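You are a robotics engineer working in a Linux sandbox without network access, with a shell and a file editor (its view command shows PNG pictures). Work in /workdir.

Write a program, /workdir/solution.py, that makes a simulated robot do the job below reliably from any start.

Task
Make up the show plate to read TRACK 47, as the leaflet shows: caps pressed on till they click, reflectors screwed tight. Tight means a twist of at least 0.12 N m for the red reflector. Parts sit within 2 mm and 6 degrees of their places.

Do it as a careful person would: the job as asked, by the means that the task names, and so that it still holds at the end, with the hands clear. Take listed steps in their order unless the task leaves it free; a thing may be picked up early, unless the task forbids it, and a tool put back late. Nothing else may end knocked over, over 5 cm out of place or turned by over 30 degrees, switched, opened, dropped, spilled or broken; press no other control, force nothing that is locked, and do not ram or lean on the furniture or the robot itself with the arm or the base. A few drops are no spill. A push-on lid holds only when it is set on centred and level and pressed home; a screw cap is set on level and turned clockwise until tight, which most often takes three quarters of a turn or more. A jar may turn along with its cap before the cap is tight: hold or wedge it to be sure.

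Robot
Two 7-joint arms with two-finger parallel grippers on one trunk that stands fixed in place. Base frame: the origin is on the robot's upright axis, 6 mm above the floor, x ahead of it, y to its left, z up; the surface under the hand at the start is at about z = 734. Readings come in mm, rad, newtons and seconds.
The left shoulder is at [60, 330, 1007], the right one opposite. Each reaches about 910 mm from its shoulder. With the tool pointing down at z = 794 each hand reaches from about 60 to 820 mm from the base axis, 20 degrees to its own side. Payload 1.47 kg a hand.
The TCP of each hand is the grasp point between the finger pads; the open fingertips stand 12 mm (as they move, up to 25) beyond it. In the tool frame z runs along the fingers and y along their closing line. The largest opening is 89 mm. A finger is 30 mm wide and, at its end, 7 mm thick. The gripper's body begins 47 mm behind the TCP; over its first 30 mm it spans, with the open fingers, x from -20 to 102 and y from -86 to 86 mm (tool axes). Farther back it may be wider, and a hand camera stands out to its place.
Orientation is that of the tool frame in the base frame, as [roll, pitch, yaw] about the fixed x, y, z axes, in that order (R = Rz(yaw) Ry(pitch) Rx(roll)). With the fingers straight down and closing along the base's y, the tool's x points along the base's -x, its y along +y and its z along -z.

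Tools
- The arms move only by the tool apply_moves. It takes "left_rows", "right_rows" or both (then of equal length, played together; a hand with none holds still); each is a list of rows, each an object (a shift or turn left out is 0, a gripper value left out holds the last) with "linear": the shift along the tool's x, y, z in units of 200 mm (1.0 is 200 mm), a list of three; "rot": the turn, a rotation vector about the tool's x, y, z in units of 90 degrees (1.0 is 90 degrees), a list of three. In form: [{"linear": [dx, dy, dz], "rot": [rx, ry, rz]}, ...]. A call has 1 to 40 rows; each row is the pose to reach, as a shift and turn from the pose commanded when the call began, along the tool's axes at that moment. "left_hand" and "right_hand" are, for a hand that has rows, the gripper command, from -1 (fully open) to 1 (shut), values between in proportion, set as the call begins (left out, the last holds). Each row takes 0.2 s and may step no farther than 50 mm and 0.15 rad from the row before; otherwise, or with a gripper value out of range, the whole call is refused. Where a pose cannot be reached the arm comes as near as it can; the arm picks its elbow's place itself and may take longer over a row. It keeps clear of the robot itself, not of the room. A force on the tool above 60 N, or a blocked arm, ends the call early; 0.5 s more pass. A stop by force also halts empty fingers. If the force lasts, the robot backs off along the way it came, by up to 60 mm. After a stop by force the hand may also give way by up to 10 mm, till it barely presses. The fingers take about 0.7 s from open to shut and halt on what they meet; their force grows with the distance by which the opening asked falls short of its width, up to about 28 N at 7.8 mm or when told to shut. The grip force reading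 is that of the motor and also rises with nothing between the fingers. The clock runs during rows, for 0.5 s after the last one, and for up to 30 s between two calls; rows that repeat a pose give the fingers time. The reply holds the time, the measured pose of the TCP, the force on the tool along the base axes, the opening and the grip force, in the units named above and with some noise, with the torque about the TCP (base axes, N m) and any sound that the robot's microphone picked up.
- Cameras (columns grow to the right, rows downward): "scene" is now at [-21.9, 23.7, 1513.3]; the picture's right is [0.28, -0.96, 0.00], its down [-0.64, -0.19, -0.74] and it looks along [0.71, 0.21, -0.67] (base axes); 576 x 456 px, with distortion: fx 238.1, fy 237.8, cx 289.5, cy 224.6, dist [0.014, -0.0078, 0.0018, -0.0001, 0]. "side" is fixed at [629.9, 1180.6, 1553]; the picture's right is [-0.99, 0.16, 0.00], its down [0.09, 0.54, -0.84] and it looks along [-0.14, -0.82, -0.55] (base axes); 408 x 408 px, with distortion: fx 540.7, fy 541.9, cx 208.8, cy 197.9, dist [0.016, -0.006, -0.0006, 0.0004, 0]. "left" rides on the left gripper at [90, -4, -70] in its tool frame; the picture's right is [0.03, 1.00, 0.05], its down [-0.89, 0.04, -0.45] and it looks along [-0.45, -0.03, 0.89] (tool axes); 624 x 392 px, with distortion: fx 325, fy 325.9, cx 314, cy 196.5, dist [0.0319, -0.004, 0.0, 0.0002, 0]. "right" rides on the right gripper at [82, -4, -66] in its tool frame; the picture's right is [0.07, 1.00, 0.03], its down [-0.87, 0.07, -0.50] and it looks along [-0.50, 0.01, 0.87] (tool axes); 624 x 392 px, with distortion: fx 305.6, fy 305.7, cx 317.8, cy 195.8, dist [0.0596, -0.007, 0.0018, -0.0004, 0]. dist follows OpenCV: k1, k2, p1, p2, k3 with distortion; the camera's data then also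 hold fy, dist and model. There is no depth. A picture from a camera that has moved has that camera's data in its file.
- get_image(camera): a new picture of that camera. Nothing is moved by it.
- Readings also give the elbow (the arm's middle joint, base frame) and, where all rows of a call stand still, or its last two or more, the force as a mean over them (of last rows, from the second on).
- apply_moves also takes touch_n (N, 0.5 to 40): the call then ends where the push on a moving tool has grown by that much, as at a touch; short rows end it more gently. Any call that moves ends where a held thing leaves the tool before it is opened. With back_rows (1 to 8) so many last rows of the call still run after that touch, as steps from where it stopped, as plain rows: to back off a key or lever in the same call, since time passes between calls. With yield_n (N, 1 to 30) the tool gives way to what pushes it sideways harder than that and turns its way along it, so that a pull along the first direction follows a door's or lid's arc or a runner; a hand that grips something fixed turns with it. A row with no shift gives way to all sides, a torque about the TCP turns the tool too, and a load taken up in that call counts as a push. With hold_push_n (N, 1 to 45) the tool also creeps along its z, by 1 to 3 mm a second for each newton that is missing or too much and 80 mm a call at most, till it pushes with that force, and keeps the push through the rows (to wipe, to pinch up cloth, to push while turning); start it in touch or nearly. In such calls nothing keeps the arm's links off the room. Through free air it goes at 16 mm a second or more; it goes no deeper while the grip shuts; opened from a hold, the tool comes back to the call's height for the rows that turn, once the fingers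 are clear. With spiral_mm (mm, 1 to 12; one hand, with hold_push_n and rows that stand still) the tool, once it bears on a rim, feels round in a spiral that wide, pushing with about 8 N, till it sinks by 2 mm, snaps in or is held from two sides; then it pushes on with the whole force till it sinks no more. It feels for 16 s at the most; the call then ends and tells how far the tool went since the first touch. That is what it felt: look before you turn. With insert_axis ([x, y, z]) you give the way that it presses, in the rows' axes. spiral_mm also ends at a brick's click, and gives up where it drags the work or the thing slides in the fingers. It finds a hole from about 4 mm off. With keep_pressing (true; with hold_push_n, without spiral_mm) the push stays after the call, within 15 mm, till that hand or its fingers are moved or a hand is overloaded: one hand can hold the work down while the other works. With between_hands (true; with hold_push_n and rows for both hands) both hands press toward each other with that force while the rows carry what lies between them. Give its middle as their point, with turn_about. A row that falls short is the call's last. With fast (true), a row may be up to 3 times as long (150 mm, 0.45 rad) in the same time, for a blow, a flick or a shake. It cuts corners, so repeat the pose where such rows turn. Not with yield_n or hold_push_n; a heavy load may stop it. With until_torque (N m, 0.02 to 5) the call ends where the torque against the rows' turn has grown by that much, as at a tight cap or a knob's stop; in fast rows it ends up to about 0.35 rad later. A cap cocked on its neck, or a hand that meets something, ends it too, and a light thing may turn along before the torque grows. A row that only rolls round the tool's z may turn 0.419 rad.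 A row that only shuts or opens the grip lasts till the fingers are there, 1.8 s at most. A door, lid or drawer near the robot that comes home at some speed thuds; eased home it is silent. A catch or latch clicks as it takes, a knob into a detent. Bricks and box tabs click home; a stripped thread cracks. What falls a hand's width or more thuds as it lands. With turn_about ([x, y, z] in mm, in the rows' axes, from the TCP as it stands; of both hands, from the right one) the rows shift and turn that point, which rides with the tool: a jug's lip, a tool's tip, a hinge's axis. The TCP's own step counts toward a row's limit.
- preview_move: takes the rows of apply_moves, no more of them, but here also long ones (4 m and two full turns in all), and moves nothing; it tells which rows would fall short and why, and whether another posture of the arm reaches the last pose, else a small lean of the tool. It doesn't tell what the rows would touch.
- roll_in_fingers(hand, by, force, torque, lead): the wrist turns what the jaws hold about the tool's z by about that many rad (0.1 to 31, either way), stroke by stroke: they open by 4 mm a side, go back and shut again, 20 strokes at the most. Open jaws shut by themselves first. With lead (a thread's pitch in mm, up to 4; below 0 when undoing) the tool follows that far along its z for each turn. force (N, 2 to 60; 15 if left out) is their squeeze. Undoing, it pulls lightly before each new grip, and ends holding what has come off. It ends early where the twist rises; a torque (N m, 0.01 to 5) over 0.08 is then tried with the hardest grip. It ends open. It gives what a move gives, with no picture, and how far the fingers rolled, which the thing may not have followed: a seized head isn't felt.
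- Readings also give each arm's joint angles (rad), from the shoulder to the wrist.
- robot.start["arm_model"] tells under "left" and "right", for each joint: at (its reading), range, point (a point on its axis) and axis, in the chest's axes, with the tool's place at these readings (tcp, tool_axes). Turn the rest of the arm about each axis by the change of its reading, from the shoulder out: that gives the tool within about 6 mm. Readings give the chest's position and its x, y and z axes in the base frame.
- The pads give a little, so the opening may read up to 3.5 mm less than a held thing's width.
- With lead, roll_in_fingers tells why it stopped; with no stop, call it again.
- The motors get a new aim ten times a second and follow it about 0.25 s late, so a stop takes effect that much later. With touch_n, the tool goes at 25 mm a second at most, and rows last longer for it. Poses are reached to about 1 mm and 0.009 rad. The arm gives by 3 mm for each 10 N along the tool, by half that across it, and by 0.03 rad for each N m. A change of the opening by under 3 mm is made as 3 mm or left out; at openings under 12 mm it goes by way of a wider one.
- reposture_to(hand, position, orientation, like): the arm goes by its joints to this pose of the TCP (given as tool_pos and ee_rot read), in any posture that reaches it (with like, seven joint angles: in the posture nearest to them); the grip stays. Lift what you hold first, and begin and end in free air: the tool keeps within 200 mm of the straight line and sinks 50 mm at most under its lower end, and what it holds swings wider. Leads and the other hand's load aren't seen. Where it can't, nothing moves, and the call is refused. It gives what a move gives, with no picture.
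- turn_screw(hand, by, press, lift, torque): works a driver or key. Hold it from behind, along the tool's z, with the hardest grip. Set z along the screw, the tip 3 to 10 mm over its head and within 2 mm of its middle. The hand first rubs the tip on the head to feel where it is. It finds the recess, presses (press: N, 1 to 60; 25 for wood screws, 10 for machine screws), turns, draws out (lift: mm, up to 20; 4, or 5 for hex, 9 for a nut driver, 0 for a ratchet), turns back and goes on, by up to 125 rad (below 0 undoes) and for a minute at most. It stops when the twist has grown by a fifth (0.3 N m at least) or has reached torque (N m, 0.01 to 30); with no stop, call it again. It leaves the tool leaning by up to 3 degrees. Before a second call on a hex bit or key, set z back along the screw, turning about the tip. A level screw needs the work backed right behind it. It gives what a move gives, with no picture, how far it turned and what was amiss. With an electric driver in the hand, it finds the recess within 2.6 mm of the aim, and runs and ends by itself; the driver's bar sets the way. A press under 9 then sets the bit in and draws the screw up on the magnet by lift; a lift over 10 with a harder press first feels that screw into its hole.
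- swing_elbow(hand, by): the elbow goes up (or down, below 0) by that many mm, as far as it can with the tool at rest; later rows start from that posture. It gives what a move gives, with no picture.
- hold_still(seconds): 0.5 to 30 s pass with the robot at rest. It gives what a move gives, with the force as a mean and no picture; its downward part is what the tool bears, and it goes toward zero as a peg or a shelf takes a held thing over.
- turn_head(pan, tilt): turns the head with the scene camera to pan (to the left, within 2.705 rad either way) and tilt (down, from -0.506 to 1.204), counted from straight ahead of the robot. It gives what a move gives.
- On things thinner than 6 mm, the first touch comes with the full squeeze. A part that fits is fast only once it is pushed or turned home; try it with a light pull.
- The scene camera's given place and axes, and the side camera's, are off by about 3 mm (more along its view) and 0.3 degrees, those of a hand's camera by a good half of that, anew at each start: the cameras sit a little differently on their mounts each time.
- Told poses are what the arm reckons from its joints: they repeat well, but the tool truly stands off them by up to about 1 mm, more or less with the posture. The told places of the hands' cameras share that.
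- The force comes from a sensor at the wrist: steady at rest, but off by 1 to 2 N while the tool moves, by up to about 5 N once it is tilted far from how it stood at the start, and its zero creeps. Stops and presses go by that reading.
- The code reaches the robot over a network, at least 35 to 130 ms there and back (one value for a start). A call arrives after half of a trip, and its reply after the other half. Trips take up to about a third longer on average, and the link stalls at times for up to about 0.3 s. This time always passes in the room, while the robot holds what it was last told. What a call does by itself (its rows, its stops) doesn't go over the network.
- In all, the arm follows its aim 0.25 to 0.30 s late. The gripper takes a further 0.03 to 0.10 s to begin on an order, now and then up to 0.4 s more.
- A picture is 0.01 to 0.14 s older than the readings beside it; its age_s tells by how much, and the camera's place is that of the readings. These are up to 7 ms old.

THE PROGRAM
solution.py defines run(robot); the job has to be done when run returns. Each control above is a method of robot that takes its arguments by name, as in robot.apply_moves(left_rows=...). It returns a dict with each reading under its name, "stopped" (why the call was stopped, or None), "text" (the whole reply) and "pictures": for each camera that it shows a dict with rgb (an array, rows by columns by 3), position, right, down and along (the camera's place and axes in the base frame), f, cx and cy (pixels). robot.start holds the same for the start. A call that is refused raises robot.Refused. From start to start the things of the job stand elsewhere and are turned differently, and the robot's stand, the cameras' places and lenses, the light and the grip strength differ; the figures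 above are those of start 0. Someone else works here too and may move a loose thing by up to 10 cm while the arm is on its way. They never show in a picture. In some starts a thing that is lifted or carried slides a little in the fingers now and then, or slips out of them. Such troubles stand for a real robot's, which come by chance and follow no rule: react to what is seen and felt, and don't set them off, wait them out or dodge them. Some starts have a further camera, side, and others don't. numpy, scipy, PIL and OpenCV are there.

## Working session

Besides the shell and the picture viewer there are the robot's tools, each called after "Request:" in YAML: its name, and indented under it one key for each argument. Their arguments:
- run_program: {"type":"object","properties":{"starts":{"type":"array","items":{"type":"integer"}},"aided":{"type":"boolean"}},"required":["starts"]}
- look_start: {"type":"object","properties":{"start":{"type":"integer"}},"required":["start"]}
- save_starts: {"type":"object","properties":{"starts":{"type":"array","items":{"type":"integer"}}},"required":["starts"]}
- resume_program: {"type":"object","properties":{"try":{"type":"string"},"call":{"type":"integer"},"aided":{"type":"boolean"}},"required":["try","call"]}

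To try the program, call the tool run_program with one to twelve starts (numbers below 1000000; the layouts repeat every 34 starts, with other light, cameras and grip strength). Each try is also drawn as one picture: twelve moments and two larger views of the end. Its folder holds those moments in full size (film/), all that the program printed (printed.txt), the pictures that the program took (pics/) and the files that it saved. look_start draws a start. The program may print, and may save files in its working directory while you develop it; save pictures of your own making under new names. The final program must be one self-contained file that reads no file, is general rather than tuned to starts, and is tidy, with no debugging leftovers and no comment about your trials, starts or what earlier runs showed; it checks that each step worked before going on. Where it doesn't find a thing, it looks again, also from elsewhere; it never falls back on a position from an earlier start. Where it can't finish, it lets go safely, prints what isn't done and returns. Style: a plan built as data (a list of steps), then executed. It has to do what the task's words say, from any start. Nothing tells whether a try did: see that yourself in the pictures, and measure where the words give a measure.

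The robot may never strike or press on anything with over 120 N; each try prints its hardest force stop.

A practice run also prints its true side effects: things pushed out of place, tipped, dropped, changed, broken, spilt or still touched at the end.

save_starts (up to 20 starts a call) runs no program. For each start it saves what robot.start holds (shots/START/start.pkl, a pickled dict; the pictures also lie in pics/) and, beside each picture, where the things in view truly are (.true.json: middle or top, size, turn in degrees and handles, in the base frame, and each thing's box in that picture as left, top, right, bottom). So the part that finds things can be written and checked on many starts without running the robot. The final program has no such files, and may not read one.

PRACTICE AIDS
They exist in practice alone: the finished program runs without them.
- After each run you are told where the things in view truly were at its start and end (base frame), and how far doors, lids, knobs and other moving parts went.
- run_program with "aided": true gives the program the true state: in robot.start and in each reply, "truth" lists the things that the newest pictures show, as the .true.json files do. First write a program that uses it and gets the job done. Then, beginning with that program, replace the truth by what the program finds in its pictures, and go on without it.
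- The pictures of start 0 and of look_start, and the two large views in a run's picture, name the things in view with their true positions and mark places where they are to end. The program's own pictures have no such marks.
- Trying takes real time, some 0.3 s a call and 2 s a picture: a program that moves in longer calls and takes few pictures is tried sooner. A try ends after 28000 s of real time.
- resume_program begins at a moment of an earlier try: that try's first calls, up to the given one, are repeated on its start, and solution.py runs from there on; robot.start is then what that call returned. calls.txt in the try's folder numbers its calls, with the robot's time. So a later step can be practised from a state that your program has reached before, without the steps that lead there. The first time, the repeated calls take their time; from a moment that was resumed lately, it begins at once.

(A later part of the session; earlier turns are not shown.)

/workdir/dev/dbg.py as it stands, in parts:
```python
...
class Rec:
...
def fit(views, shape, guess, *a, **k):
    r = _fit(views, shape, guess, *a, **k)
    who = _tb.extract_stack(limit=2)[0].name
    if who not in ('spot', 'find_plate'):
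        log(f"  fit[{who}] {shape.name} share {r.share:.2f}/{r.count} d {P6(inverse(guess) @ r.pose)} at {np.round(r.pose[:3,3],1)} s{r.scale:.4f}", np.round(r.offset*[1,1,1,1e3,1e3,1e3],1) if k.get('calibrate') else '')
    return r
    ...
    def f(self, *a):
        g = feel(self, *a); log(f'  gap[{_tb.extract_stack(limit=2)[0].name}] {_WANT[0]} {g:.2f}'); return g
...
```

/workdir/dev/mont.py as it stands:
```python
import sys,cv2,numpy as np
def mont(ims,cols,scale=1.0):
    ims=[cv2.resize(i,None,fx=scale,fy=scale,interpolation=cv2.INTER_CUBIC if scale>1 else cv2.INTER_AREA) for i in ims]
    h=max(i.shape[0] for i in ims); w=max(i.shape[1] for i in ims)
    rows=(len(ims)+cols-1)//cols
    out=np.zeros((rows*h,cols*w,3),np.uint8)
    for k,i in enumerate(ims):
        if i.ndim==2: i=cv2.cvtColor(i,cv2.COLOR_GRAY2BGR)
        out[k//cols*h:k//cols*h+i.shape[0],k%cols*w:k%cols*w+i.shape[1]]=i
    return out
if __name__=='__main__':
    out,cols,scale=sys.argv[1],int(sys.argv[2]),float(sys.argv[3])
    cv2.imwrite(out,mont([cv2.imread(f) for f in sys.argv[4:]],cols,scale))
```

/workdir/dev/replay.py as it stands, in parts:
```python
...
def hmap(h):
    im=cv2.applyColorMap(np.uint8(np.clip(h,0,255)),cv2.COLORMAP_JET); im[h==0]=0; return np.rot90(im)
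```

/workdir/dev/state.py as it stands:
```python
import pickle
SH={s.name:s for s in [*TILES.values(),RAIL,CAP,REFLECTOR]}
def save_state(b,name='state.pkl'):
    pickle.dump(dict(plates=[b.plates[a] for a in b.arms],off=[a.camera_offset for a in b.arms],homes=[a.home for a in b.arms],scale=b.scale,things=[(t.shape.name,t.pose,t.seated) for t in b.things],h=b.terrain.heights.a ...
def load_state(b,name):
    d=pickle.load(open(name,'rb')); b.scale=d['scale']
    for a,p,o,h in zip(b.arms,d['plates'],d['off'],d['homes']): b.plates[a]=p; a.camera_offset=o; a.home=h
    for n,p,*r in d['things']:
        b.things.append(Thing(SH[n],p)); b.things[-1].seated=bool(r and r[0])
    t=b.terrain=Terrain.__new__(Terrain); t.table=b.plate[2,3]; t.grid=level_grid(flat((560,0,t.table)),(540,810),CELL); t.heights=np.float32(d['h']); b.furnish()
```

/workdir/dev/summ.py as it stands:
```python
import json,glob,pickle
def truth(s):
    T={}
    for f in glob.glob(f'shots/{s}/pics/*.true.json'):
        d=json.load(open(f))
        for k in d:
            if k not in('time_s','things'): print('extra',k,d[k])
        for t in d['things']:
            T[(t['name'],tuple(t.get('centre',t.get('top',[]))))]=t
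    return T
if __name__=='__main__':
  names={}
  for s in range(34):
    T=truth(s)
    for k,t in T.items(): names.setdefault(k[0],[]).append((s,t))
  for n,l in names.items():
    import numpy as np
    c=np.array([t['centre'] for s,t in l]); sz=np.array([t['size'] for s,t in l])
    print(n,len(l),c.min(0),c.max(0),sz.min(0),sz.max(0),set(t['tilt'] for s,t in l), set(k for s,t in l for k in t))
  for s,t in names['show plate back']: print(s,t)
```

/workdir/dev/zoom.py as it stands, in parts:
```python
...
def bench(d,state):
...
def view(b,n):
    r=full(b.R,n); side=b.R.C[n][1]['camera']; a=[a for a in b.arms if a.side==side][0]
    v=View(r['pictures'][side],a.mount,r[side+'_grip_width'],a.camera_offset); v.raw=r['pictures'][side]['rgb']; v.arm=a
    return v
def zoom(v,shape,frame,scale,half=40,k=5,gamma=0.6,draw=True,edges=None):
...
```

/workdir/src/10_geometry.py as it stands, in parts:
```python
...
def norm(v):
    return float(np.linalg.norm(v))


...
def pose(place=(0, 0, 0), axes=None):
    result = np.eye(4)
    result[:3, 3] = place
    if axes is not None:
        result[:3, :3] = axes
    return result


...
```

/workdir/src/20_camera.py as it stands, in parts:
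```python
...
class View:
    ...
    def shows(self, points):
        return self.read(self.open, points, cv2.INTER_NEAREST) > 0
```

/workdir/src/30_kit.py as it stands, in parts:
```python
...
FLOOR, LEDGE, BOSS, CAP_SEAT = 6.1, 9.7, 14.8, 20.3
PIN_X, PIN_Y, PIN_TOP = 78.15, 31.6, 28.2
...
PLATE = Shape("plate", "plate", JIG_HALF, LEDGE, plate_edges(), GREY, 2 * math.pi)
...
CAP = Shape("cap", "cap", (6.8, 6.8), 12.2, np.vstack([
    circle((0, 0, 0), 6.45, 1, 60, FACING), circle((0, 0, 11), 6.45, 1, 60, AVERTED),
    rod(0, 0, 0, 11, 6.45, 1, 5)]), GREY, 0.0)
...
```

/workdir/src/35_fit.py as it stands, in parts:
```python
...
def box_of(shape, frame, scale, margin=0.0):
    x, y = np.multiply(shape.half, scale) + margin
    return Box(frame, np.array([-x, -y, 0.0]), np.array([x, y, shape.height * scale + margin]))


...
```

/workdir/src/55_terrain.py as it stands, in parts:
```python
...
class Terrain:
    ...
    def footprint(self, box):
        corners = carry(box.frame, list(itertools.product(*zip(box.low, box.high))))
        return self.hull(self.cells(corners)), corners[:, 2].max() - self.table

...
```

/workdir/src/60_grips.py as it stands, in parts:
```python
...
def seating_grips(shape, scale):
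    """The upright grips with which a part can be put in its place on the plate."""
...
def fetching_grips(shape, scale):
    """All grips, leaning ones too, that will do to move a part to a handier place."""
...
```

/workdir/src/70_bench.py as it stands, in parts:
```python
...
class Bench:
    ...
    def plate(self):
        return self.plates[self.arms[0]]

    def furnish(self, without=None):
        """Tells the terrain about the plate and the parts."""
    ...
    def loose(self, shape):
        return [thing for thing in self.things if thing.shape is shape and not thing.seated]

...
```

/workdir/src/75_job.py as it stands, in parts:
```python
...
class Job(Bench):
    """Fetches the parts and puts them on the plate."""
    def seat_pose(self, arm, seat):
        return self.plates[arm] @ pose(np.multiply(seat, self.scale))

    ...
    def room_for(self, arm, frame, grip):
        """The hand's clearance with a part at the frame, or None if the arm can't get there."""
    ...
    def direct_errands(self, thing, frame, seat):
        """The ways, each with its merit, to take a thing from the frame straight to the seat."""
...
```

```bash
cd /workdir && awk '/take tile K left STAGE/{f=1} f{print} /TROUBLE/{if(f)exit}' runs/026_start4/log.txt | cut -c1-170 | sed 's/q3=[-0-9.]*//' | sed -n '12,75p'
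```

```text
  gap[touch_table] tile 0.27
   #231 pic
     true letter k tile [524.0, 308.0, 746.0] yaw -36.0 tilt 0 in tool [ 1.4  1.3 20.1]
  fit[sight] tile K share 0.72/211 d [-0.1  -0.9  -0.02] [0. 0. 0.] at [524.8 307.5 742.2] s0.9985 
   #232 401.9 apply l 2  [524.4, 307.1, 767.8] F[0.6, 0.2, 0.0] Tz-0.01 w38.6  
   #233 403.5 apply l 3 {'left_hand': 0.52} [524.5, 307.1, 767.8] F[0.5, 0.2, 0.1] Tz-0.01 w25.4  
   #234 405.3 apply l 6  [524.5, 307.4, 809.7] F[0.6, 0.1, 0.2] Tz-0.01 w25.4  
   #235 406.3 repos l 0  [524.6, 307.4, 809.6] F[0.6, 0.0, 0.0] Tz-0.01 w25.4  
   #236 410.7 apply l 19  [482.2, -109.9, 809.6] F[0.2, 0.2, 0.2] Tz0.0 w25.4  
   #237 412.9 apply l 8 {'touch_n': 2.5} [483.0, -110.5, 773.6] F[0.4, 0.1, 0.1] Tz0.0 w25.4  
   #238 415.2 apply l 11 {'touch_n': 2.5} [482.8, -110.2, 768.2] F[0.6, 0.2, 0.5] Tz0.0 w25.4  row 8: touch
   #239 416.1 apply l 2  [482.6, -110.3, 768.2] F[1.4, 0.7, 2.5] Tz0.02 w25.4  
  gap[set_down] tile 0.46
   #240 416.9 apply l 1  [482.4, -109.8, 768.3] F[0.3, 0.1, 1.0] Tz0.0 w25.4  
   #241 418.3 apply l 3 {'left_hand': 0.12} [482.4, -109.9, 768.3] F[0.5, 0.1, 0.3] Tz0.0 w39.8  
   #242 420.1 apply l 6  [482.3, -109.7, 809.8] F[0.7, 0.2, 0.0] Tz-0.01 w39.8  
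 = take tile K right final [ 482.44 -109.84  741.99] [ 0.  -0.   0.7] grip [ 0. -0.  0.] [ 0.  0. 28.] -> [ 635.73 -130.54  747.67] [ -0.    0.  -89.2]
   #243 421.3 repos l 0  [482.4, -110.6, 810.0] F[0.3, 0.3, 0.1] Tz-0.01 w39.8  
   #244 426.1 apply l 21  [499.7, 300.1, 1010.2] F[0.5, 0.1, 0.1] Tz-0.01 w39.8  
   #245 430.5 apply r 18 {'right_hand': -0.27} [481.3, -109.5, 812.0] F[0.0, 0.0, -0.3] Tz-0.03 w57.3  
   #246 pic
     true letter k tile [479.0, -108.0, 746.0] yaw 1.0 tilt 0 in tool [ 2.3  1.5 66. ]
  fit[sight] tile K share 0.71/211 d [-4.11  2.37 -0.56] [ 0.   0.  -0.1] at [ 478.3 -107.5  741.4] s0.9985 
   #247 431.5 apply r 2  [477.1, -107.4, 812.2] F[0.1, 0.1, 0.2] Tz-0.03 w57.3  
   #248 433.9 apply r 9 {'touch_n': 2.5} [477.4, -106.7, 769.0] F[0.0, 0.1, 0.2] Tz-0.03 w57.3  
   #249 436.0 apply r 14 {'touch_n': 2.5} [477.3, -106.8, 762.9] F[0.0, 0.1, 0.2] Tz-0.02 w57.3  row 8: touch
   #250 437.0 apply r 2  [477.3, -106.7, 762.9] F[-1.4, -0.7, 4.3] Tz-0.03 w57.3  
  gap[touch_table] tile -0.35
   #251 pic
     true letter k tile [479.0, -108.0, 746.0] yaw 1.0 tilt 0 in tool [-1.7 -1.3 16.9]
  fit[sight] tile K share 0.55/211 d [-0.8   0.1  -0.03] [ 0.   0.  -0.2] at [ 477.5 -107.4  741.7] s0.9985 
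   #252 438.0 apply r 2  [476.8, -106.8, 769.1] F[-0.5, -0.2, -0.1] Tz-0.03 w57.3  
   #253 439.6 apply r 3 {'right_hand': 0.13} [476.8, -106.7, 769.1] F[-0.3, -0.1, -0.1] Tz-0.03 w42.9  
   #254 441.4 apply r 6  [475.8, -107.3, 811.2] F[0.0, 0.1, -0.2] Tz-0.04 w42.9  
   #255 442.5 repos r 0  [477.8, -107.7, 811.7] F[-0.2, -0.2, -0.5] Tz-0.03 w42.9  
   #256 446.5 apply r 17  [635.7, -130.3, 812.2] F[-0.3, 0.1, -0.3] Tz-0.03 w42.9  
   #257 pic
     true letter k tile [636.0, -133.0, 789.0] yaw -89.0 tilt 0 in tool [-2.7  0.2 23.2]
  fit[held_pose] tile K share 0.54/186 d [1.32 0.17 0.05] [ 0.   0.1 -0. ] at [ 635.8 -131.9  784.5] s0.9985 
  fit[plate_in] plate share 0.81/156 d [-0.63  0.09 -0.26] [0.  0.  0.1] at [ 635.5 -106.6  741.3] s0.9985 
   #258 448.4 apply r 6 {'touch_n': 3} [635.6, -127.8, 791.5] F[0.2, 0.0, -0.2] Tz-0.03 w42.9  
   #259 pic
     true letter k tile [636.0, -131.0, 769.0] yaw -89.0 tilt 0 in tool [-3.2  0.3 22.5]
  fit[held_pose] tile K share 0.58/186 d [ 0.08  0.02 -0.06] [ 0.  -0.1 -0. ] at [ 635.8 -129.9  763.8] s0.9985 
  fit[plate_in] plate share 0.63/83 d [-0.26  0.14 -0.16] [0.  0.  0.1] at [ 635.5 -107.   741.4] s0.9985 
   #260 449.6 apply r 3 {'touch_n': 3} [635.9, -128.2, 786.7] F[0.2, 0.3, -0.3] Tz-0.03 w42.9  
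   #261 452.0 apply r 16 {'touch_n': 2.5} [635.6, -127.8, 779.8] F[0.0, 0.1, 0.3] Tz-0.03 w42.9  row 9: touch
   #262 453.0 apply r 2  [635.9, -127.7, 779.6] F[0.3, 0.3, 1.9] Tz-0.04 w42.9  
  gap[insert] tile 4.71
   #263 453.8 apply r 1  [635.7, -127.8, 781.5] F[-0.5, 0.1, -0.2] Tz-0.04 w42.9  
   #264 454.5 apply r 1  [636.2, -127.9, 782.1] F[-0.2, 0.1, -0.1] Tz-0.03 w42.9  
   #265 456.3 apply r 12 {'touch_n': 2.5} [636.3, -128.3, 779.4] F[-0.1, 0.0, 0.2] Tz-0.04 w42.9  row 6: touch
   #266 457.3 apply r 2  [636.2, -128.2, 779.1] F[-0.7, 0.0, 2.9] Tz-0.02 w42.9  
  gap[insert] tile 4.21
   #267 458.0 apply r 1  [635.1, -128.2, 781.4] F[0.0, 0.2, -0.3] Tz-0.03 w42.9  
   #268 458.8 apply r 1  [635.5, -128.1, 781.9] F[-0.1, -0.2, -0.3] Tz-0.03 w42.9  
   #269 460.6 apply r 11 {'touch_n': 2.5} [635.3, -128.1, 779.5] F[0.4, -0.1, 0.7] Tz-0.03 w42.9  row 6: touch
   #270 461.6 apply r 2  [635.8, -127.9, 779.1] F[0.0, 0.0, 2.2] Tz-0.03 w42.9  
  gap[insert] tile 4.21
   #271 462.4 apply r 1  [634.5, -127.8, 781.0] F[0.1, 0.5, -0.7] Tz-0.03 w42.9  
   #272 463.1 apply r 1  [635.7, -129.4, 781.5] F[0.0, 0.2, -0.6] Tz-0.02 w42.9  
   #273 464.5 apply r 11 {'touch_n': 2.5} [636.1, -129.1, 779.9] F[-0.1, 0.3, 0.4] Tz-0.03 w42.9  row 4: touch
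   #274 465.5 apply r 2  [636.3, -129.1, 779.5] F[-0.7, -0.1, 2.9] Tz-0.01 w42.9  
  gap[insert] tile 4.61
```

```bash
cd /workdir && awk '/take tile K right final/{f++} f==1&&/gap\[insert/{printf "%s ", $3} f==2{print} /== tile 4/{exit}' runs/026_start4/log.txt | cut -c1-170 | sed 's/q3=[-0-9.]*//' | grep -v 'apply r 1 \| pic' | head -40; dev/V 026_start4 246 259
```

```text
4.71 4.21 4.21 4.61 5.01 4.71 5.11 4.61 3.71 5.21 5.01 3.61  = take tile K right final [ 480.34 -106.76  741.68] [0.  0.  0.5] grip [ 0. -0.  0.] [ 0.  0. 28.] -> [ 635.7
   #325 540.4 apply r 40 {'right_hand': -0.27} [479.7, -106.6, 812.1] F[0.3, 0.1, 0.3] Tz-0.03 w57.3  
     true letter k tile [481.0, -107.0, 746.0] yaw 1.0 tilt 0 in tool [-1.1 -0.2 66.3]
  fit[sight] tile K share 0.71/211 d [-0.2  -0.18 -0.48] [0. 0. 0.] at [ 480.1 -106.9  741.2] s0.9985 
   #328 542.2 apply r 2  [479.9, -106.6, 812.3] F[0.1, 0.2, 0.2] Tz-0.03 w57.3  
   #329 544.6 apply r 9 {'touch_n': 2.5} [480.4, -106.9, 767.7] F[0.5, 0.1, -0.3] Tz-0.03 w57.3  
   #330 546.7 apply r 14 {'touch_n': 2.5} [479.9, -106.8, 762.7] F[0.1, -0.1, 0.5] Tz-0.03 w57.3  row 8: touch
   #331 547.7 apply r 2  [479.9, -106.7, 762.5] F[-1.2, -0.7, 4.2] Tz0.0 w57.3  
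  gap[touch_table] tile -0.74
     true letter k tile [481.0, -107.0, 746.0] yaw 1.0 tilt 0 in tool [-1.1 -0.3 16.5]
  fit[sight] tile K share 0.58/211 d [ 0.03  0.05 -0.04] [ 0.   0.  -0.2] at [ 480.2 -106.9  741.3] s0.9985 
   #333 548.8 apply r 2  [479.9, -106.7, 768.8] F[-0.1, 0.0, -0.3] Tz-0.03 w57.3  
   #334 550.1 apply r 3 {'right_hand': 0.13} [479.9, -106.6, 768.9] F[0.1, 0.1, 0.0] Tz-0.04 w42.9  
   #335 551.9 apply r 6  [480.1, -107.3, 811.9] F[0.0, -0.2, -0.2] Tz-0.04 w42.9  
   #336 553.0 repos r 0  [480.3, -107.1, 812.1] F[0.2, -0.1, -0.1] Tz-0.03 w42.9  
   #337 556.9 apply r 17  [636.0, -131.3, 811.8] F[0.1, 0.2, -0.7] Tz-0.03 w42.9  
     true letter k tile [637.0, -132.0, 789.0] yaw -89.0 tilt 0 in tool [-0.8  1.1 22.8]
  fit[held_pose] tile K share 0.48/185 d [0.18 0.17 0.04] [ 0.1  0.1 -0.1] at [ 636.  -131.4  784. ] s0.9985 
  fit[plate_in] plate share 0.85/151 d [-0.42 -0.08 -0.16] [ 0.   0.  -0.1] at [ 635.3 -106.8  741.4] s0.9985 
   #339 558.6 apply r 5 {'touch_n': 3} [636.0, -129.9, 792.2] F[0.2, 0.1, -0.3] Tz-0.02 w42.9  
     true letter k tile [636.0, -131.0, 770.0] yaw -89.0 tilt 0 in tool [-1.2  0.1 22.2]
  fit[held_pose] tile K share 0.51/185 d [-0.04  0.02  0.04] [ 0. -0. -0.] at [ 636.  -129.8  764.3] s0.9985 
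  fit[plate_in] plate share 0.71/86 d [-0.3   0.03 -0.2 ] [ 0.   0.  -0.1] at [ 635.4 -106.9  741.4] s0.9985 
   #341 559.9 apply r 3 {'touch_n': 3} [636.0, -129.5, 786.4] F[-0.3, 0.4, -0.3] Tz-0.03 w42.9  
   #342 563.4 apply r 16 {'touch_n': 2.5} [635.8, -130.0, 775.6] F[-0.3, -0.2, 0.3] Tz-0.02 w42.9  row 15: touch
   #343 564.3 apply r 2  [636.0, -129.9, 775.5] F[-1.3, 0.0, 3.2] Tz-0.03 w42.9  
  gap[insert] tile 0.50
   #345 566.5 apply r 3 {'right_hand': -0.07} [635.9, -129.9, 775.6] F[-0.2, 0.3, 0.1] Tz-0.02 w48.0  
   #346 568.1 apply r 5  [635.5, -129.8, 811.5] F[0.0, -0.1, -0.1] Tz-0.03 w48.0  
     true letter k tile [636.0, -131.0, 753.0] yaw -89.0 tilt 0 in tool [-1.4  0.7 58.5]
  fit[plate_in] plate share 0.78/194 d [-0.37 -0.26 -0.3 ] [ 0.   0.  -0.1] at [ 635.1 -106.9  741.3] s0.9985 
  fit[misfit] tile K share 0.69/211 d [ 0.3  -0.01  0.46] [-0.1 -0.   0.3] at [ 635.4 -130.2  747.6] s0.9985 
== tile 4 (61.55, 0, 6.1) call 347
```

View /workdir/dev/m1.png

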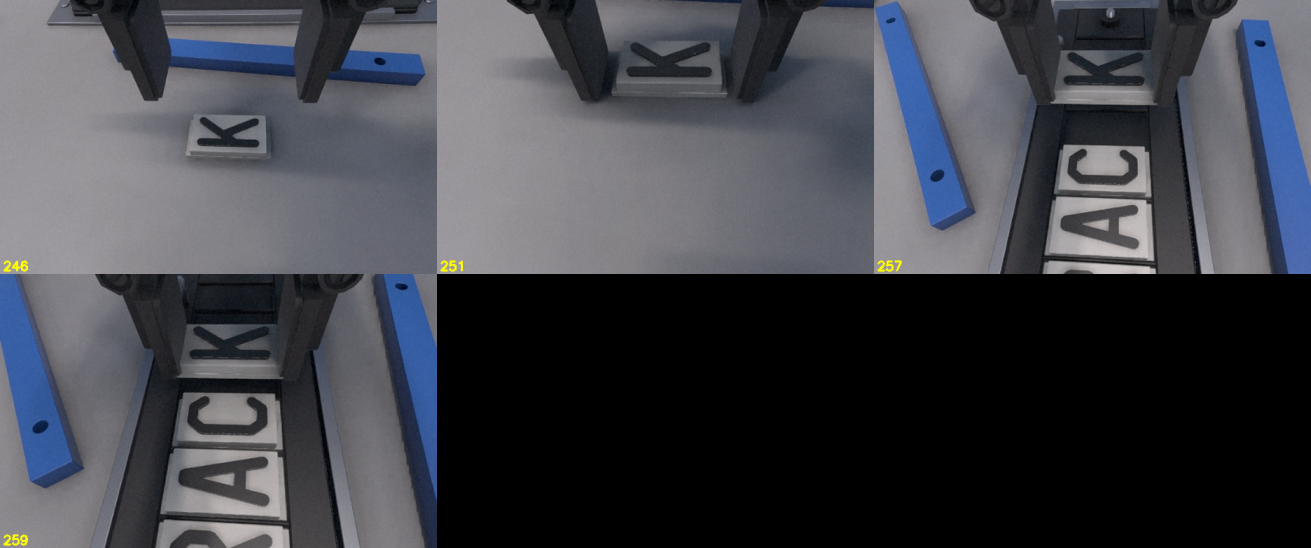

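```bash
cd /workdir
W=130 dev/S 026_start0 | tail -22; ls runs/026_start0/*.pkl; cat dev/env.py; tail -3 runs/026_start0/printed.txt | cut -c1-200
```

```text
== tile R (-61.55, 0, 6.1) call 99
 = take tile R left final [632.81 284.17 733.82] [ 0.   0.  98.1] grip [180.  -0.   0.] [ 3.  0. 28.] -> [584.2  102.79 740.77] [ 
== tile A (-33.25, 0, 6.1) call 122
 = take tile A left STAGE [805.58 338.16 735.06] [  0.    0.  136.7] grip [-90.  16.   0.] [-0. -0. 29.] -> [491.43 -53.6  734.86]
 = take tile A left final [491.43 -53.6  734.86] [   0.1    0.1 -178.6] grip [180.  -0.   0.] [ 0.  0. 28.] -> [584.9   74.03 740.
== tile C (-4.95, 0, 6.1) call 164
 = take tile C left STAGE [733.95 221.14 733.53] [  0.    0.  -62.1] grip [90. -0.  0.] [ 0.  0. 26.] -> [460.94 -54.34 734.83] [ 
 = take tile C left final [460.94 -54.34 734.83] [  0.1  -0.1 -88.6] grip [180.  -0.   0.] [ 0.  0. 28.] -> [585.61  45.27 740.91]
== tile K (23.35, 0, 6.1) call 206
 = take tile K left final [389.22 265.82 733.4 ] [  0.    0.  -16.7] grip [180.  -0.   0.] [ 0.  0. 28.] -> [586.31  16.51 740.98]
== tile 4 (61.55, 0, 6.1) call 229
 = take tile 4 left final [722.74 305.33 733.32] [ 0.   0.  76.6] grip [180.  -0.   0.] [-3.  0. 28.] -> [587.26 -22.31 741.08] [ 
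== tile 7 (89.85, 0, 6.1) call 252
 = take tile 7 left final [485.95 135.46 734.44] [ 0.   0.  -0.3] grip [180.  -0.   0.] [ 8.  0. 28.] -> [587.96 -51.07 741.15] [ 
== rail (0, 31.6, 9.7) call 275
 = take rail left final [678.78 149.36 733.84] [  0.    0.  -77.2] grip [180.  -0.   0.] [ 0.  0. 30.] -> [617.84  41.03 744.62] [
== rail (0, -31.6, 9.7) call 298
 = take rail left STAGE [735.98  55.67 734.42] [  0.    0.  -87.3] grip [0. 8. 0.] [-3.  0. 28.] -> [455.73 159.06 734.31] [  0.1 
 = take rail left final [455.73 159.06 734.31] [  0.1  -0.1 -88.6] grip [180.  -0.   0.] [ 0.  0. 30.] -> [553.61  39.46 744.55] [
!! TROUBLE the part doesn't go into its seat
 = take rail left final [456.49 162.14 733.82] [  0.    0.  -88.7] grip [180.  -0.   0.] [ 0.  0. 30.] -> [553.61  39.46 744.55] [
== cap (-78.15, 31.6, 20.3) call 424
runs/026_start0/calls.pkl
runs/026_start0/state122.pkl
runs/026_start0/state164.pkl
runs/026_start0/state206.pkl
runs/026_start0/state229.pkl
runs/026_start0/state252.pkl
runs/026_start0/state275.pkl
runs/026_start0/state298.pkl
runs/026_start0/state424.pkl
runs/026_start0/state76.pkl
runs/026_start0/state99.pkl
import glob,pickle,sys,time,os,json
sys.path.insert(0,'/workdir/dev'); os.chdir('/workdir')
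for f in sorted(glob.glob('/workdir/src/*.py')): exec(compile(open(f).read(),f,'exec'))
from mont import mont
from summ import truth
np.set_printoptions(precision=2,suppress=True,linewidth=170)
def table_of(s): return np.mean([t['foot_top_z'][0] for k,t in truth(s).items() if 'plate' not in k[0]])
def mosaic(V,z,res=1.0):
    X,Y=np.meshgrid(np.arange(1100,200,-res),np.arange(750,-750,-res),indexing='ij'); P=np.stack([X,Y,np.full_like(X,z,dtype=float)],-1)
    out=np.zeros(P.shape,np.uint8); best=np.full(X.shape,1e9)
    for v in V:
        d=np.linalg.norm(P-v.eye-[40,0,0],axis=-1); m=v.shows(P)&(d<best); out[m]=v.read(v.rgb,P)[m][:,::-1]; best[m]=d[m]
    return out
Once more, since the part doesn't go into its seat.
Stopped, since neither hand can get at the cap. Not done: press the top left cap on; press the bottom left cap on; press the top right cap on; press the bottom right cap on; screw the left reflector t
```

```bash
cd /workdir && ls runs/026_start0 runs/026_start0/film | head -40; cat dev/zoom.py dev/replay.py
```

```text
runs/026_start0:
calls.pkl
calls.txt
film
film.png
log.txt
pics
printed.txt
solution.py
state122.pkl
state164.pkl
state206.pkl
state229.pkl
state252.pkl
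state275.pkl
state298.pkl
state424.pkl
state76.pkl
state99.pkl

runs/026_start0/film:
00_0s.png
01_23s.png
02_67s.png
03_95s.png
04_121s.png
05_174s.png
06_217s.png
07_304s.png
08_378s.png
09_468s.png
10_643s.png
11_697s.png
from replay import *
def full(R,n):
    r=R.full(n); m=n
    while isinstance(R.C[m][2],str) or 'left_tool_pos' not in R.C[m][2]: m=m-1 if m else len(R.C)-1
    return {**R.C[m][2],**r}
def bench(d,state):
    R=Replay(d); b=Job.__new__(Job); b.robot=R; b.plates={}; b.things=[]; b.scale=1
    b.arms=[]
    for side in ('left','right'):
        a=Arm.__new__(Arm); a.side=side; a.sign=1 if side=='right' else -1; a.camera_offset=np.zeros(6)
        for n,c in enumerate(R.C):
            if not isinstance(c[2],str) and side in c[2]['pictures']:
                r=full(R,n)
                if r['pictures'][side]['rgb'] is None: continue
                a.reply=r; a.mount=inverse(a.tool)@View(r['pictures'][side],np.eye(4),WIDEST,np.zeros(6)).told; break
        b.arms.append(a)
    load_state(b,state); b.R=R
    return b
def view(b,n):
    r=full(b.R,n); side=b.R.C[n][1]['camera']; a=[a for a in b.arms if a.side==side][0]
    v=View(r['pictures'][side],a.mount,r[side+'_grip_width'],a.camera_offset); v.raw=r['pictures'][side]['rgb']; v.arm=a
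    return v
def zoom(v,shape,frame,scale,half=40,k=5,gamma=0.6,draw=True,edges=None):
    c=np.round(v.project(carry(frame,[(0,0,shape.height/2)]))[0]).astype(int)
    im=cv2.copyMakeBorder(np.ascontiguousarray(v.raw[...,::-1]),200,200,200,200,0)[200+c[1]-half:200+c[1]+half,200+c[0]-half:200+c[0]+half]
    im=cv2.resize(np.uint8(255*(im/255.)**gamma),None,fx=k,fy=k,interpolation=cv2.INTER_CUBIC)
    if draw:
        pts,_,con=edges_in_view(v,shape.edges if edges is None else edges,frame,scale,())
        for p,s in zip(v.project(carry(frame,pts*scale)),con):
            q=((p-c+half+0.5)*k-0.5); cv2.circle(im,(int(round(q[0])),int(round(q[1]))),1,(0,255,0) if s>0 else (0,255,255),-1)
    return np.ascontiguousarray(im[::-1,::-1])
from env import *
class End(BaseException): pass
class Replay:
    class Refused(Exception): pass
    def __init__(self,d,first=0):
        self.d=d; self.C=pickle.load(open(d+'/calls.pkl','rb')); self.n=0
        key=lambda p:(tuple(np.round(p['position'],1)),tuple(np.round(p['right'],4)),round(p.get('age_s',0),3))
        self.by={key(json.load(open(f[:-4]+'.json'))):f for f in glob.glob(d+'/pics/*.png') if os.path.exists(f[:-4]+'.json')}; self.key=key
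        self.files={i:self.by.get(key(list(c[2]['pictures'].values())[0])) for i,c in enumerate(self.C) if c[0]=='get_image'}
        self.start=self.full(0)
    def full(self,n):
        r=self.C[n][2]
        if isinstance(r,str): raise self.Refused(r)
        r=dict(r); r['pictures']={c:dict(p) for c,p in r['pictures'].items()}
        for c,p in r['pictures'].items():
            im=cv2.imread(self.by.get(self.key(p),'')); p['rgb']=None if im is None else im[...,::-1]
        return r
    def __getattr__(self,name):
        def call(**k):
            self.n+=1
            if self.n>=len(self.C) or self.C[self.n][0]!=name: raise End(f'{self.n} {name}')
            return self.full(self.n)
        return call
exec(open('dev/state.py').read())
def hmap(h):
    im=cv2.applyColorMap(np.uint8(np.clip(h,0,255)),cv2.COLORMAP_JET); im[h==0]=0; return np.rot90(im)
```

```bash
cd /workdir && cat > dev/plan.py <<'E'
from zoom import *
class Fake:
    class Refused(Exception): pass
    def __init__(s,start): s.start=pickle.load(open(f'/workdir/shots/{start}/start.pkl','rb'))
def job(start,state):
    b=Job(Fake(start)); load_state(b,state)
    for a in b.arms: a.aim=a.home
    return b
def show(b,name='dev/m1.png',k=3,y=(-450,550),x=(300,1000)):
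    h=b.terrain.heights.copy()
    for t in b.things:
        m,top=b.terrain.footprint(box_of(t.shape,t.pose,b.scale)); h[m]=top+60
    m,_=b.terrain.footprint(box_of(PLATE,b.plate,b.scale)); h[m&(h==0)]=5
    im=np.ascontiguousarray(hmap(h)); g=np.rot90(b.terrain.grid)
    r=(g[:,0,0]>x[0])&(g[:,0,0]<x[1]); c=(g[0,:,1]>y[0])&(g[0,:,1]<y[1])
    im=cv2.resize(im[r][:,c],None,fx=k,fy=k,interpolation=cv2.INTER_NEAREST)
    if name: cv2.imwrite(name,im)
    return im
E
cd dev && python3 - <<'E'
from plan import *
for s,st in ((0,'runs/026_start0/state424.pkl'),(9,sorted(glob.glob('runs/026_start9/state*.pkl'))[-3])):
    print(sorted(glob.glob(f'runs/026_start{s}/state*.pkl'),key=lambda f:int(f.split('state')[1][:-4]))[-1])
    st=sorted(glob.glob(f'runs/026_start{s}/state*.pkl'),key=lambda f:int(f.split('state')[1][:-4]))[-1]
    b=job(s,st); print([a.home[:3,3] for a in b.arms], b.plate[:3,3])
    seat=(-PIN_X,PIN_Y,CAP_SEAT) if s==0 else (PIN_X,-PIN_Y,CAP_SEAT)
    for t in b.loose(CAP):
        b.furnish(t)
        print(t.pose[:3,3], len(list(b.direct_errands(t,t.pose,seat))))
        for a in b.arms:
            print('   ',a.side,[None if (r:=b.room_for(a,t.pose,g)) is None else round(r) for g in seating_grips(CAP,b.scale)][::2], 'seat', [None if (r:=b.room_for(a,b.seat_pose(a,seat),g)) is None else round(r) for g in seating_grips(CAP,b.scale)][::3],
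              'fetch',sorted([(round(r),) for g in fetching_grips(CAP,b.scale) if (r:=b.room_for(a,t.pose,g)) is not None])[-3:])
    show(b,f'dev/h{s}.png',2)
cv2.imwrite('dev/m1.png',np.hstack([cv2.imread('dev/h0.png'),cv2.imread('dev/h9.png')]))
E
```

```text
runs/026_start0/state424.pkl
[array([ 500.,  300., 1010.]), array([ 500., -300., 1010.])] [585.73  40.22 734.72]
[ 865.57 -250.59  734.69] 0
    left [None, None, None, None, None, None, None, None, None, None, None, None] seat [-2, -2, -2, -2, -2, -2, -2, -2] fetch []
    right [None, None, None, None, None, None, None, None, None, None, None, None] seat [None, None, None, None, None, None, None, None] fetch [(17,), (21,), (31,)]
[ 684.49 -175.3   734.62] 0
    left [None, None, None, None, None, None, None, None, None, None, None, None] seat [-2, -2, -2, -2, -2, -2, -2, -2] fetch [(15,), (21,), (21,)]
    right [None, None, 14, 9, 12, 12, 21, 23, 14, 9, 12, 12] seat [None, None, None, None, None, None, None, None] fetch [(28,), (29,), (29,)]
[ 635.98 -196.89  734.64] 0
    left [None, None, None, None, None, None, None, None, None, None, None, None] seat [-2, -2, -2, -2, -2, -2, -2, -2] fetch []
    right [None, None, 14, 9, 12, 12, 24, 23, 14, 9, 12, 12] seat [None, None, None, None, None, None, None, None] fetch [(27,), (29,), (29,)]
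[ 675.27 -259.84  734.63] 0
    left [None, None, None, None, None, None, None, None, None, None, None, None] seat [-2, -2, -2, -2, -2, -2, -2, -2] fetch []
    right [None, 33, 30, 40, 46, 37, 28, 33, 30, 40, 46, 37] seat [None, None, None, None, None, None, None, None] fetch [(52,), (52,), (52,)]
[918.12 176.37 734.78] 0
    left [None, None, None, None, None, None, None, None, None, None, None, None] seat [-2, -2, -2, -2, -2, -2, -2, -2] fetch []
    right [None, None, None, None, None, None, None, None, None, None, None, None] seat [None, None, None, None, None, None, None, None] fetch []
runs/026_start9/state661.pkl
[array([ 500.,  300., 1010.]), array([ 498.53, -376.84, 1010.  ])] [623.37 -72.49 741.88]
[ 765.57 -173.17  742.03] 0
    left [None, None, None, None, None, None, None, None, None, None, None, None] seat [None, None, None, None, None, None, None, None] fetch []
    right [None, None, None, None, None, None, None, None, None, None, None, None] seat [-2, -2, None, -2, -2, -2, -2, -2] fetch [(52,), (52,), (57,)]
[526.54 477.48 741.74] 0
    left [None, None, -11, -15, -12, -9, -9, -9, -11, -15, -12, -9] seat [None, None, None, None, None, None, None, None] fetch [(-2,), (-2,), (-2,)]
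    right [None, None, None, None, None, None, None, None, None, None, None, None] seat [-2, -2, None, -2, -2, -2, -2, -2] fetch []
[620.68 466.81 741.86] 0
    left [None, None, -15, -15, -15, -15, -15, -15, -15, -15, -15, -15] seat [None, None, None, None, None, None, None, None] fetch [(-15,), (-15,), (-15,)]
    right [None, None, None, None, None, None, None, None, None, None, None, None] seat [-2, -2, None, -2, -2, -2, -2, -2] fetch []
[555.49 523.39 741.88] 0
    left [-15, None, -15, -15, -15, -15, -15, -15, -15, -15, -15, -15] seat [None, None, None, None, None, None, None, None] fetch [(-12,), (-12,), (-11,)]
    right [None, None, None, None, None, None, None, None, None, None, None, None] seat [-2, -2, None, -2, -2, -2, -2, -2] fetch []
```

View /workdir/dev/m1.png

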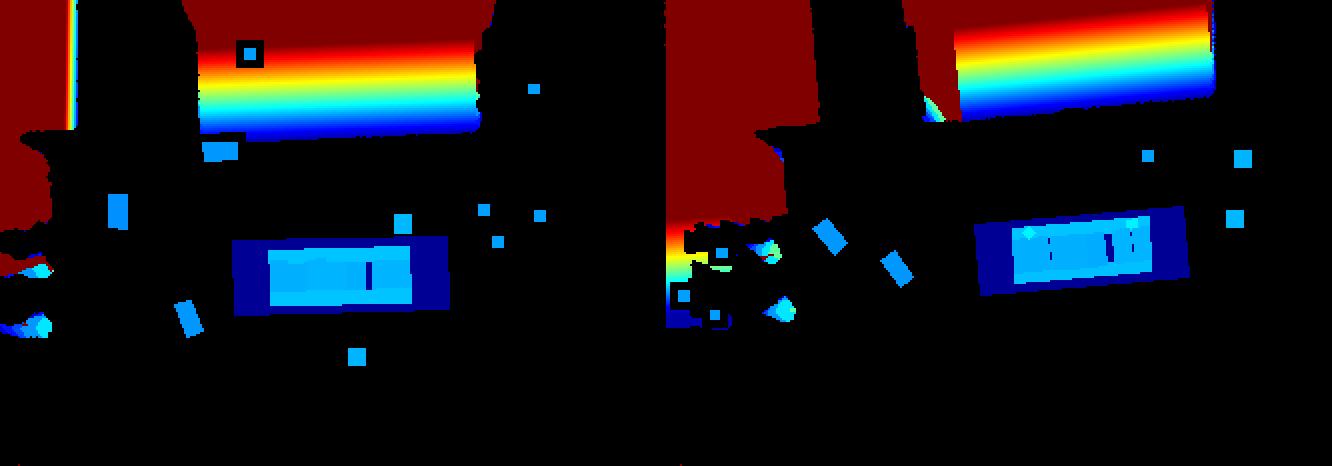

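```bash
cd /workdir && grep -h 'fit\[find_parts\] \(cap\|refl\)' runs/026_start{0,9,4,12,28}/log.txt | awk '{print $2,$4,$(NF-3),$(NF-2),$(NF-1)}' | head -70 | column -c 200; cd dev; python3 - <<'E'
from plan import *
b=bench('runs/026_start9','runs/026_start9/state661.pkl')
V=[view(b,n) for n in b.R.files if n<80]
ims=[]
for t in b.loose(CAP):
    vs=sorted((v for v in V if v.shows([t.pose[:3,3]])[0]),key=lambda v:norm(v.eye-t.pose[:3,3]))[:4]
    ims+=[zoom(v,CAP,t.pose,b.scale,half=35,k=4) for v in vs]
cv2.imwrite('dev/m1.png',mont(ims,4,1.0))
E
```

```text
bash: column: command not found
```

View /workdir/dev/m1.png

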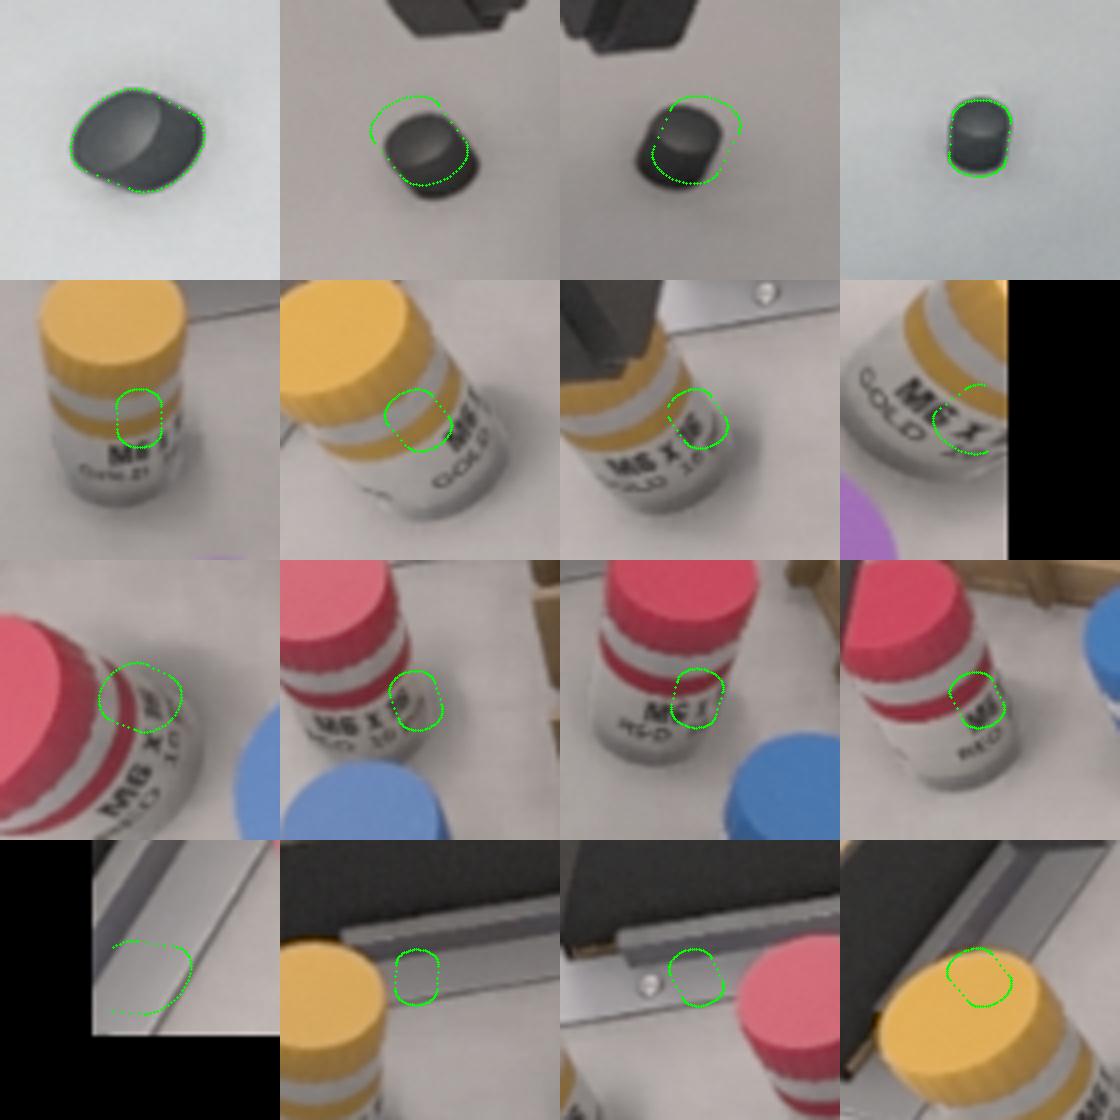

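```bash
cd /workdir && for s in 0 9; do grep -n 'fit\[find_parts\] \(cap\)' runs/026_start$s/log.txt | sed 's/ d .* at / /; s/ s[01].*//; s/fit.find_parts. cap share//' | tr -s ' ' | paste -sd' ' | fold -w 200; echo; done; cd dev; python3 - <<'E'
from plan import *
b=bench('runs/026_start9','runs/026_start9/state661.pkl')
t=b.loose(CAP)[0]
for n in b.R.files:
    if n<80:
        v=view(b,n)
        if v.shows([t.pose[:3,3]])[0]:
            f=fit([v],CAP,t.pose,b.scale,(3,3,0),0,(7,5,3,2,1.5)); print(n,v.arm.side,f.pose[:3,3],round(f.share,2),b.R.C[n][2]['pictures'][v.arm.side].get('age_s'))
print([a.camera_offset*[1,1,1,1e3,1e3,1e3] for a in b.arms])
E
grep 'fit\[calib\|fit\[<gen' /workdir/runs/026_start9/log.txt
```

```text
91: 0.74/308 [ 683.4 -173.4 735.3] 92: 0.89/302 [ 635.1 -195.1 733.8] 93: 0.92/350 [ 674.3 -257.3 733.6] 102: 0.87/350 [ 865.6 -250.6 734.7] 103: 0.17/305 [885.7 14. 734.9] 105: 0.37/270 [709.4 516.4 
734.7] 640: 1.00/70 [ 684.5 -175.3 734.6] 642: 1.00/70 [ 636. -196.9 734.6] 650: 1.00/70 [ 675.3 -259.8 734.6] 652: 0.56/39 [918.1 176.4 734.8]

84: 0.59/350 [ 765.6 -173.2 742. ] 85: 0.45/328 [ 728.1 -256.3 742.1] 88: 0.76/304 [ 616.8 -278.4 742.6] 98: 0.88/350 [ 460.9 -349.7 742.3] 101: 0.08/285 [917.3 224.2 742. ] 176: 0.67/70 [526.5 477.5 
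741.7] 340: 0.52/52 [620.7 466.8 741.9] 395: 0.69/48 [556.4 523.8 741.9] 423: 0.42/55 [614.5 450.4 741.9] 424: 0.55/40 [556. 522.9 741.9] 452: 0.56/57 [555.5 523.4 741.9]

10 left [ 763.69 -170.32  742.03] 1.0 0.047
23 right [ 766.79 -172.43  742.03] 1.0 0.027
25 right [ 766.05 -173.43  742.03] 1.0 0.043
27 right [ 766.04 -173.49  742.03] 1.0 0.053
29 right [ 765.17 -172.7   742.03] 1.0 0.034
32 right [ 764.64 -173.68  742.03] 1.0 0.051
41 right [ 766.32 -173.39  742.03] 1.0 0.048
45 right [ 765.57 -173.13  742.03] 0.99 0.051
62 left [ 763.11 -169.7   742.03] 1.0 0.038
72 left [ 762.04 -169.35  742.03] 1.0 0.027
[array([ 0.93,  2.06,  2.39,  0.34,  0.18, -0.44]), array([-1.43, -0.81,  1.03, -2.5 ,  3.71, -0.08])]
  fit[<genexpr>] plate share 0.73/3682 d [0.07 0.31 0.  ] [ 0.  -0.1 -0. ] at [625.2 -74.2 742.8] s0.9930 [-1.4 -0.8  1.  -2.5  3.7 -0.1]
  fit[<genexpr>] plate share 0.62/3686 d [-0.06 -0.31  0.  ] [-0.   0.1 -0. ] at [625.2 -74.2 742.8] s0.9931 [-1.5 -0.8  1.  -2.3  3.8  0.1]
  fit[<genexpr>] plate share 0.69/2889 d [-1.77 -1.38  0.  ] [-0.   0.2  0.2] at [623.4 -72.5 741.9] s0.9905 [ 0.9  2.1  2.4  0.3  0.2 -0.4]
  fit[<genexpr>] plate share 0.60/2869 d [1.91 1.39 0.  ] [ 0.  -0.1  0.2] at [623.3 -72.3 741.9] s0.9892 [ 1.2  1.9  2.6  0.2 -0.6 -0.4]
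```

```bash
cd /workdir && for d in runs/*; do n=$(ls $d/pics/*.png 2>/dev/null | wc -l); if [ -f $d/calls.pkl ] && [ $n -gt 20 ]; then echo -n "$(basename $d):$n:$(ls $d/state*.pkl 2>/dev/null | wc -l) "; fi; done; echo; ls dev | paste -sd' '; du -sh runs; df -h /workdir | tail -1
```

```text
014_start1:30:1 015_start1:53:0 016_start1:30:0 017_start1:70:1 021_start2:112:0 021_start3:120:0 022_start3:33:1 023_start3:61:1 023_start5:71:1 023_start7:62:1 026_start0:91:10 026_start12:78:1 026_start28:138:15 026_start4:126:15 026_start9:139:13 
L S V build.sh c1.py c2.py c3.py c4.py cam.py dbg.py ef.py env.py h0.png h28.png h4.png h8.png h9.png ik.py lib0.py m1.png m2.png m3.png m_left.png m_right.png main_survey.py main_x.py mont.py plan.py replay.py s2.py state.py summ.py t1.py t2.py t3.py t4.py t5.py t6.py t7.py zoom.py
1011M	runs
/dev/vda        252G  2.7G   79G   4% /
```

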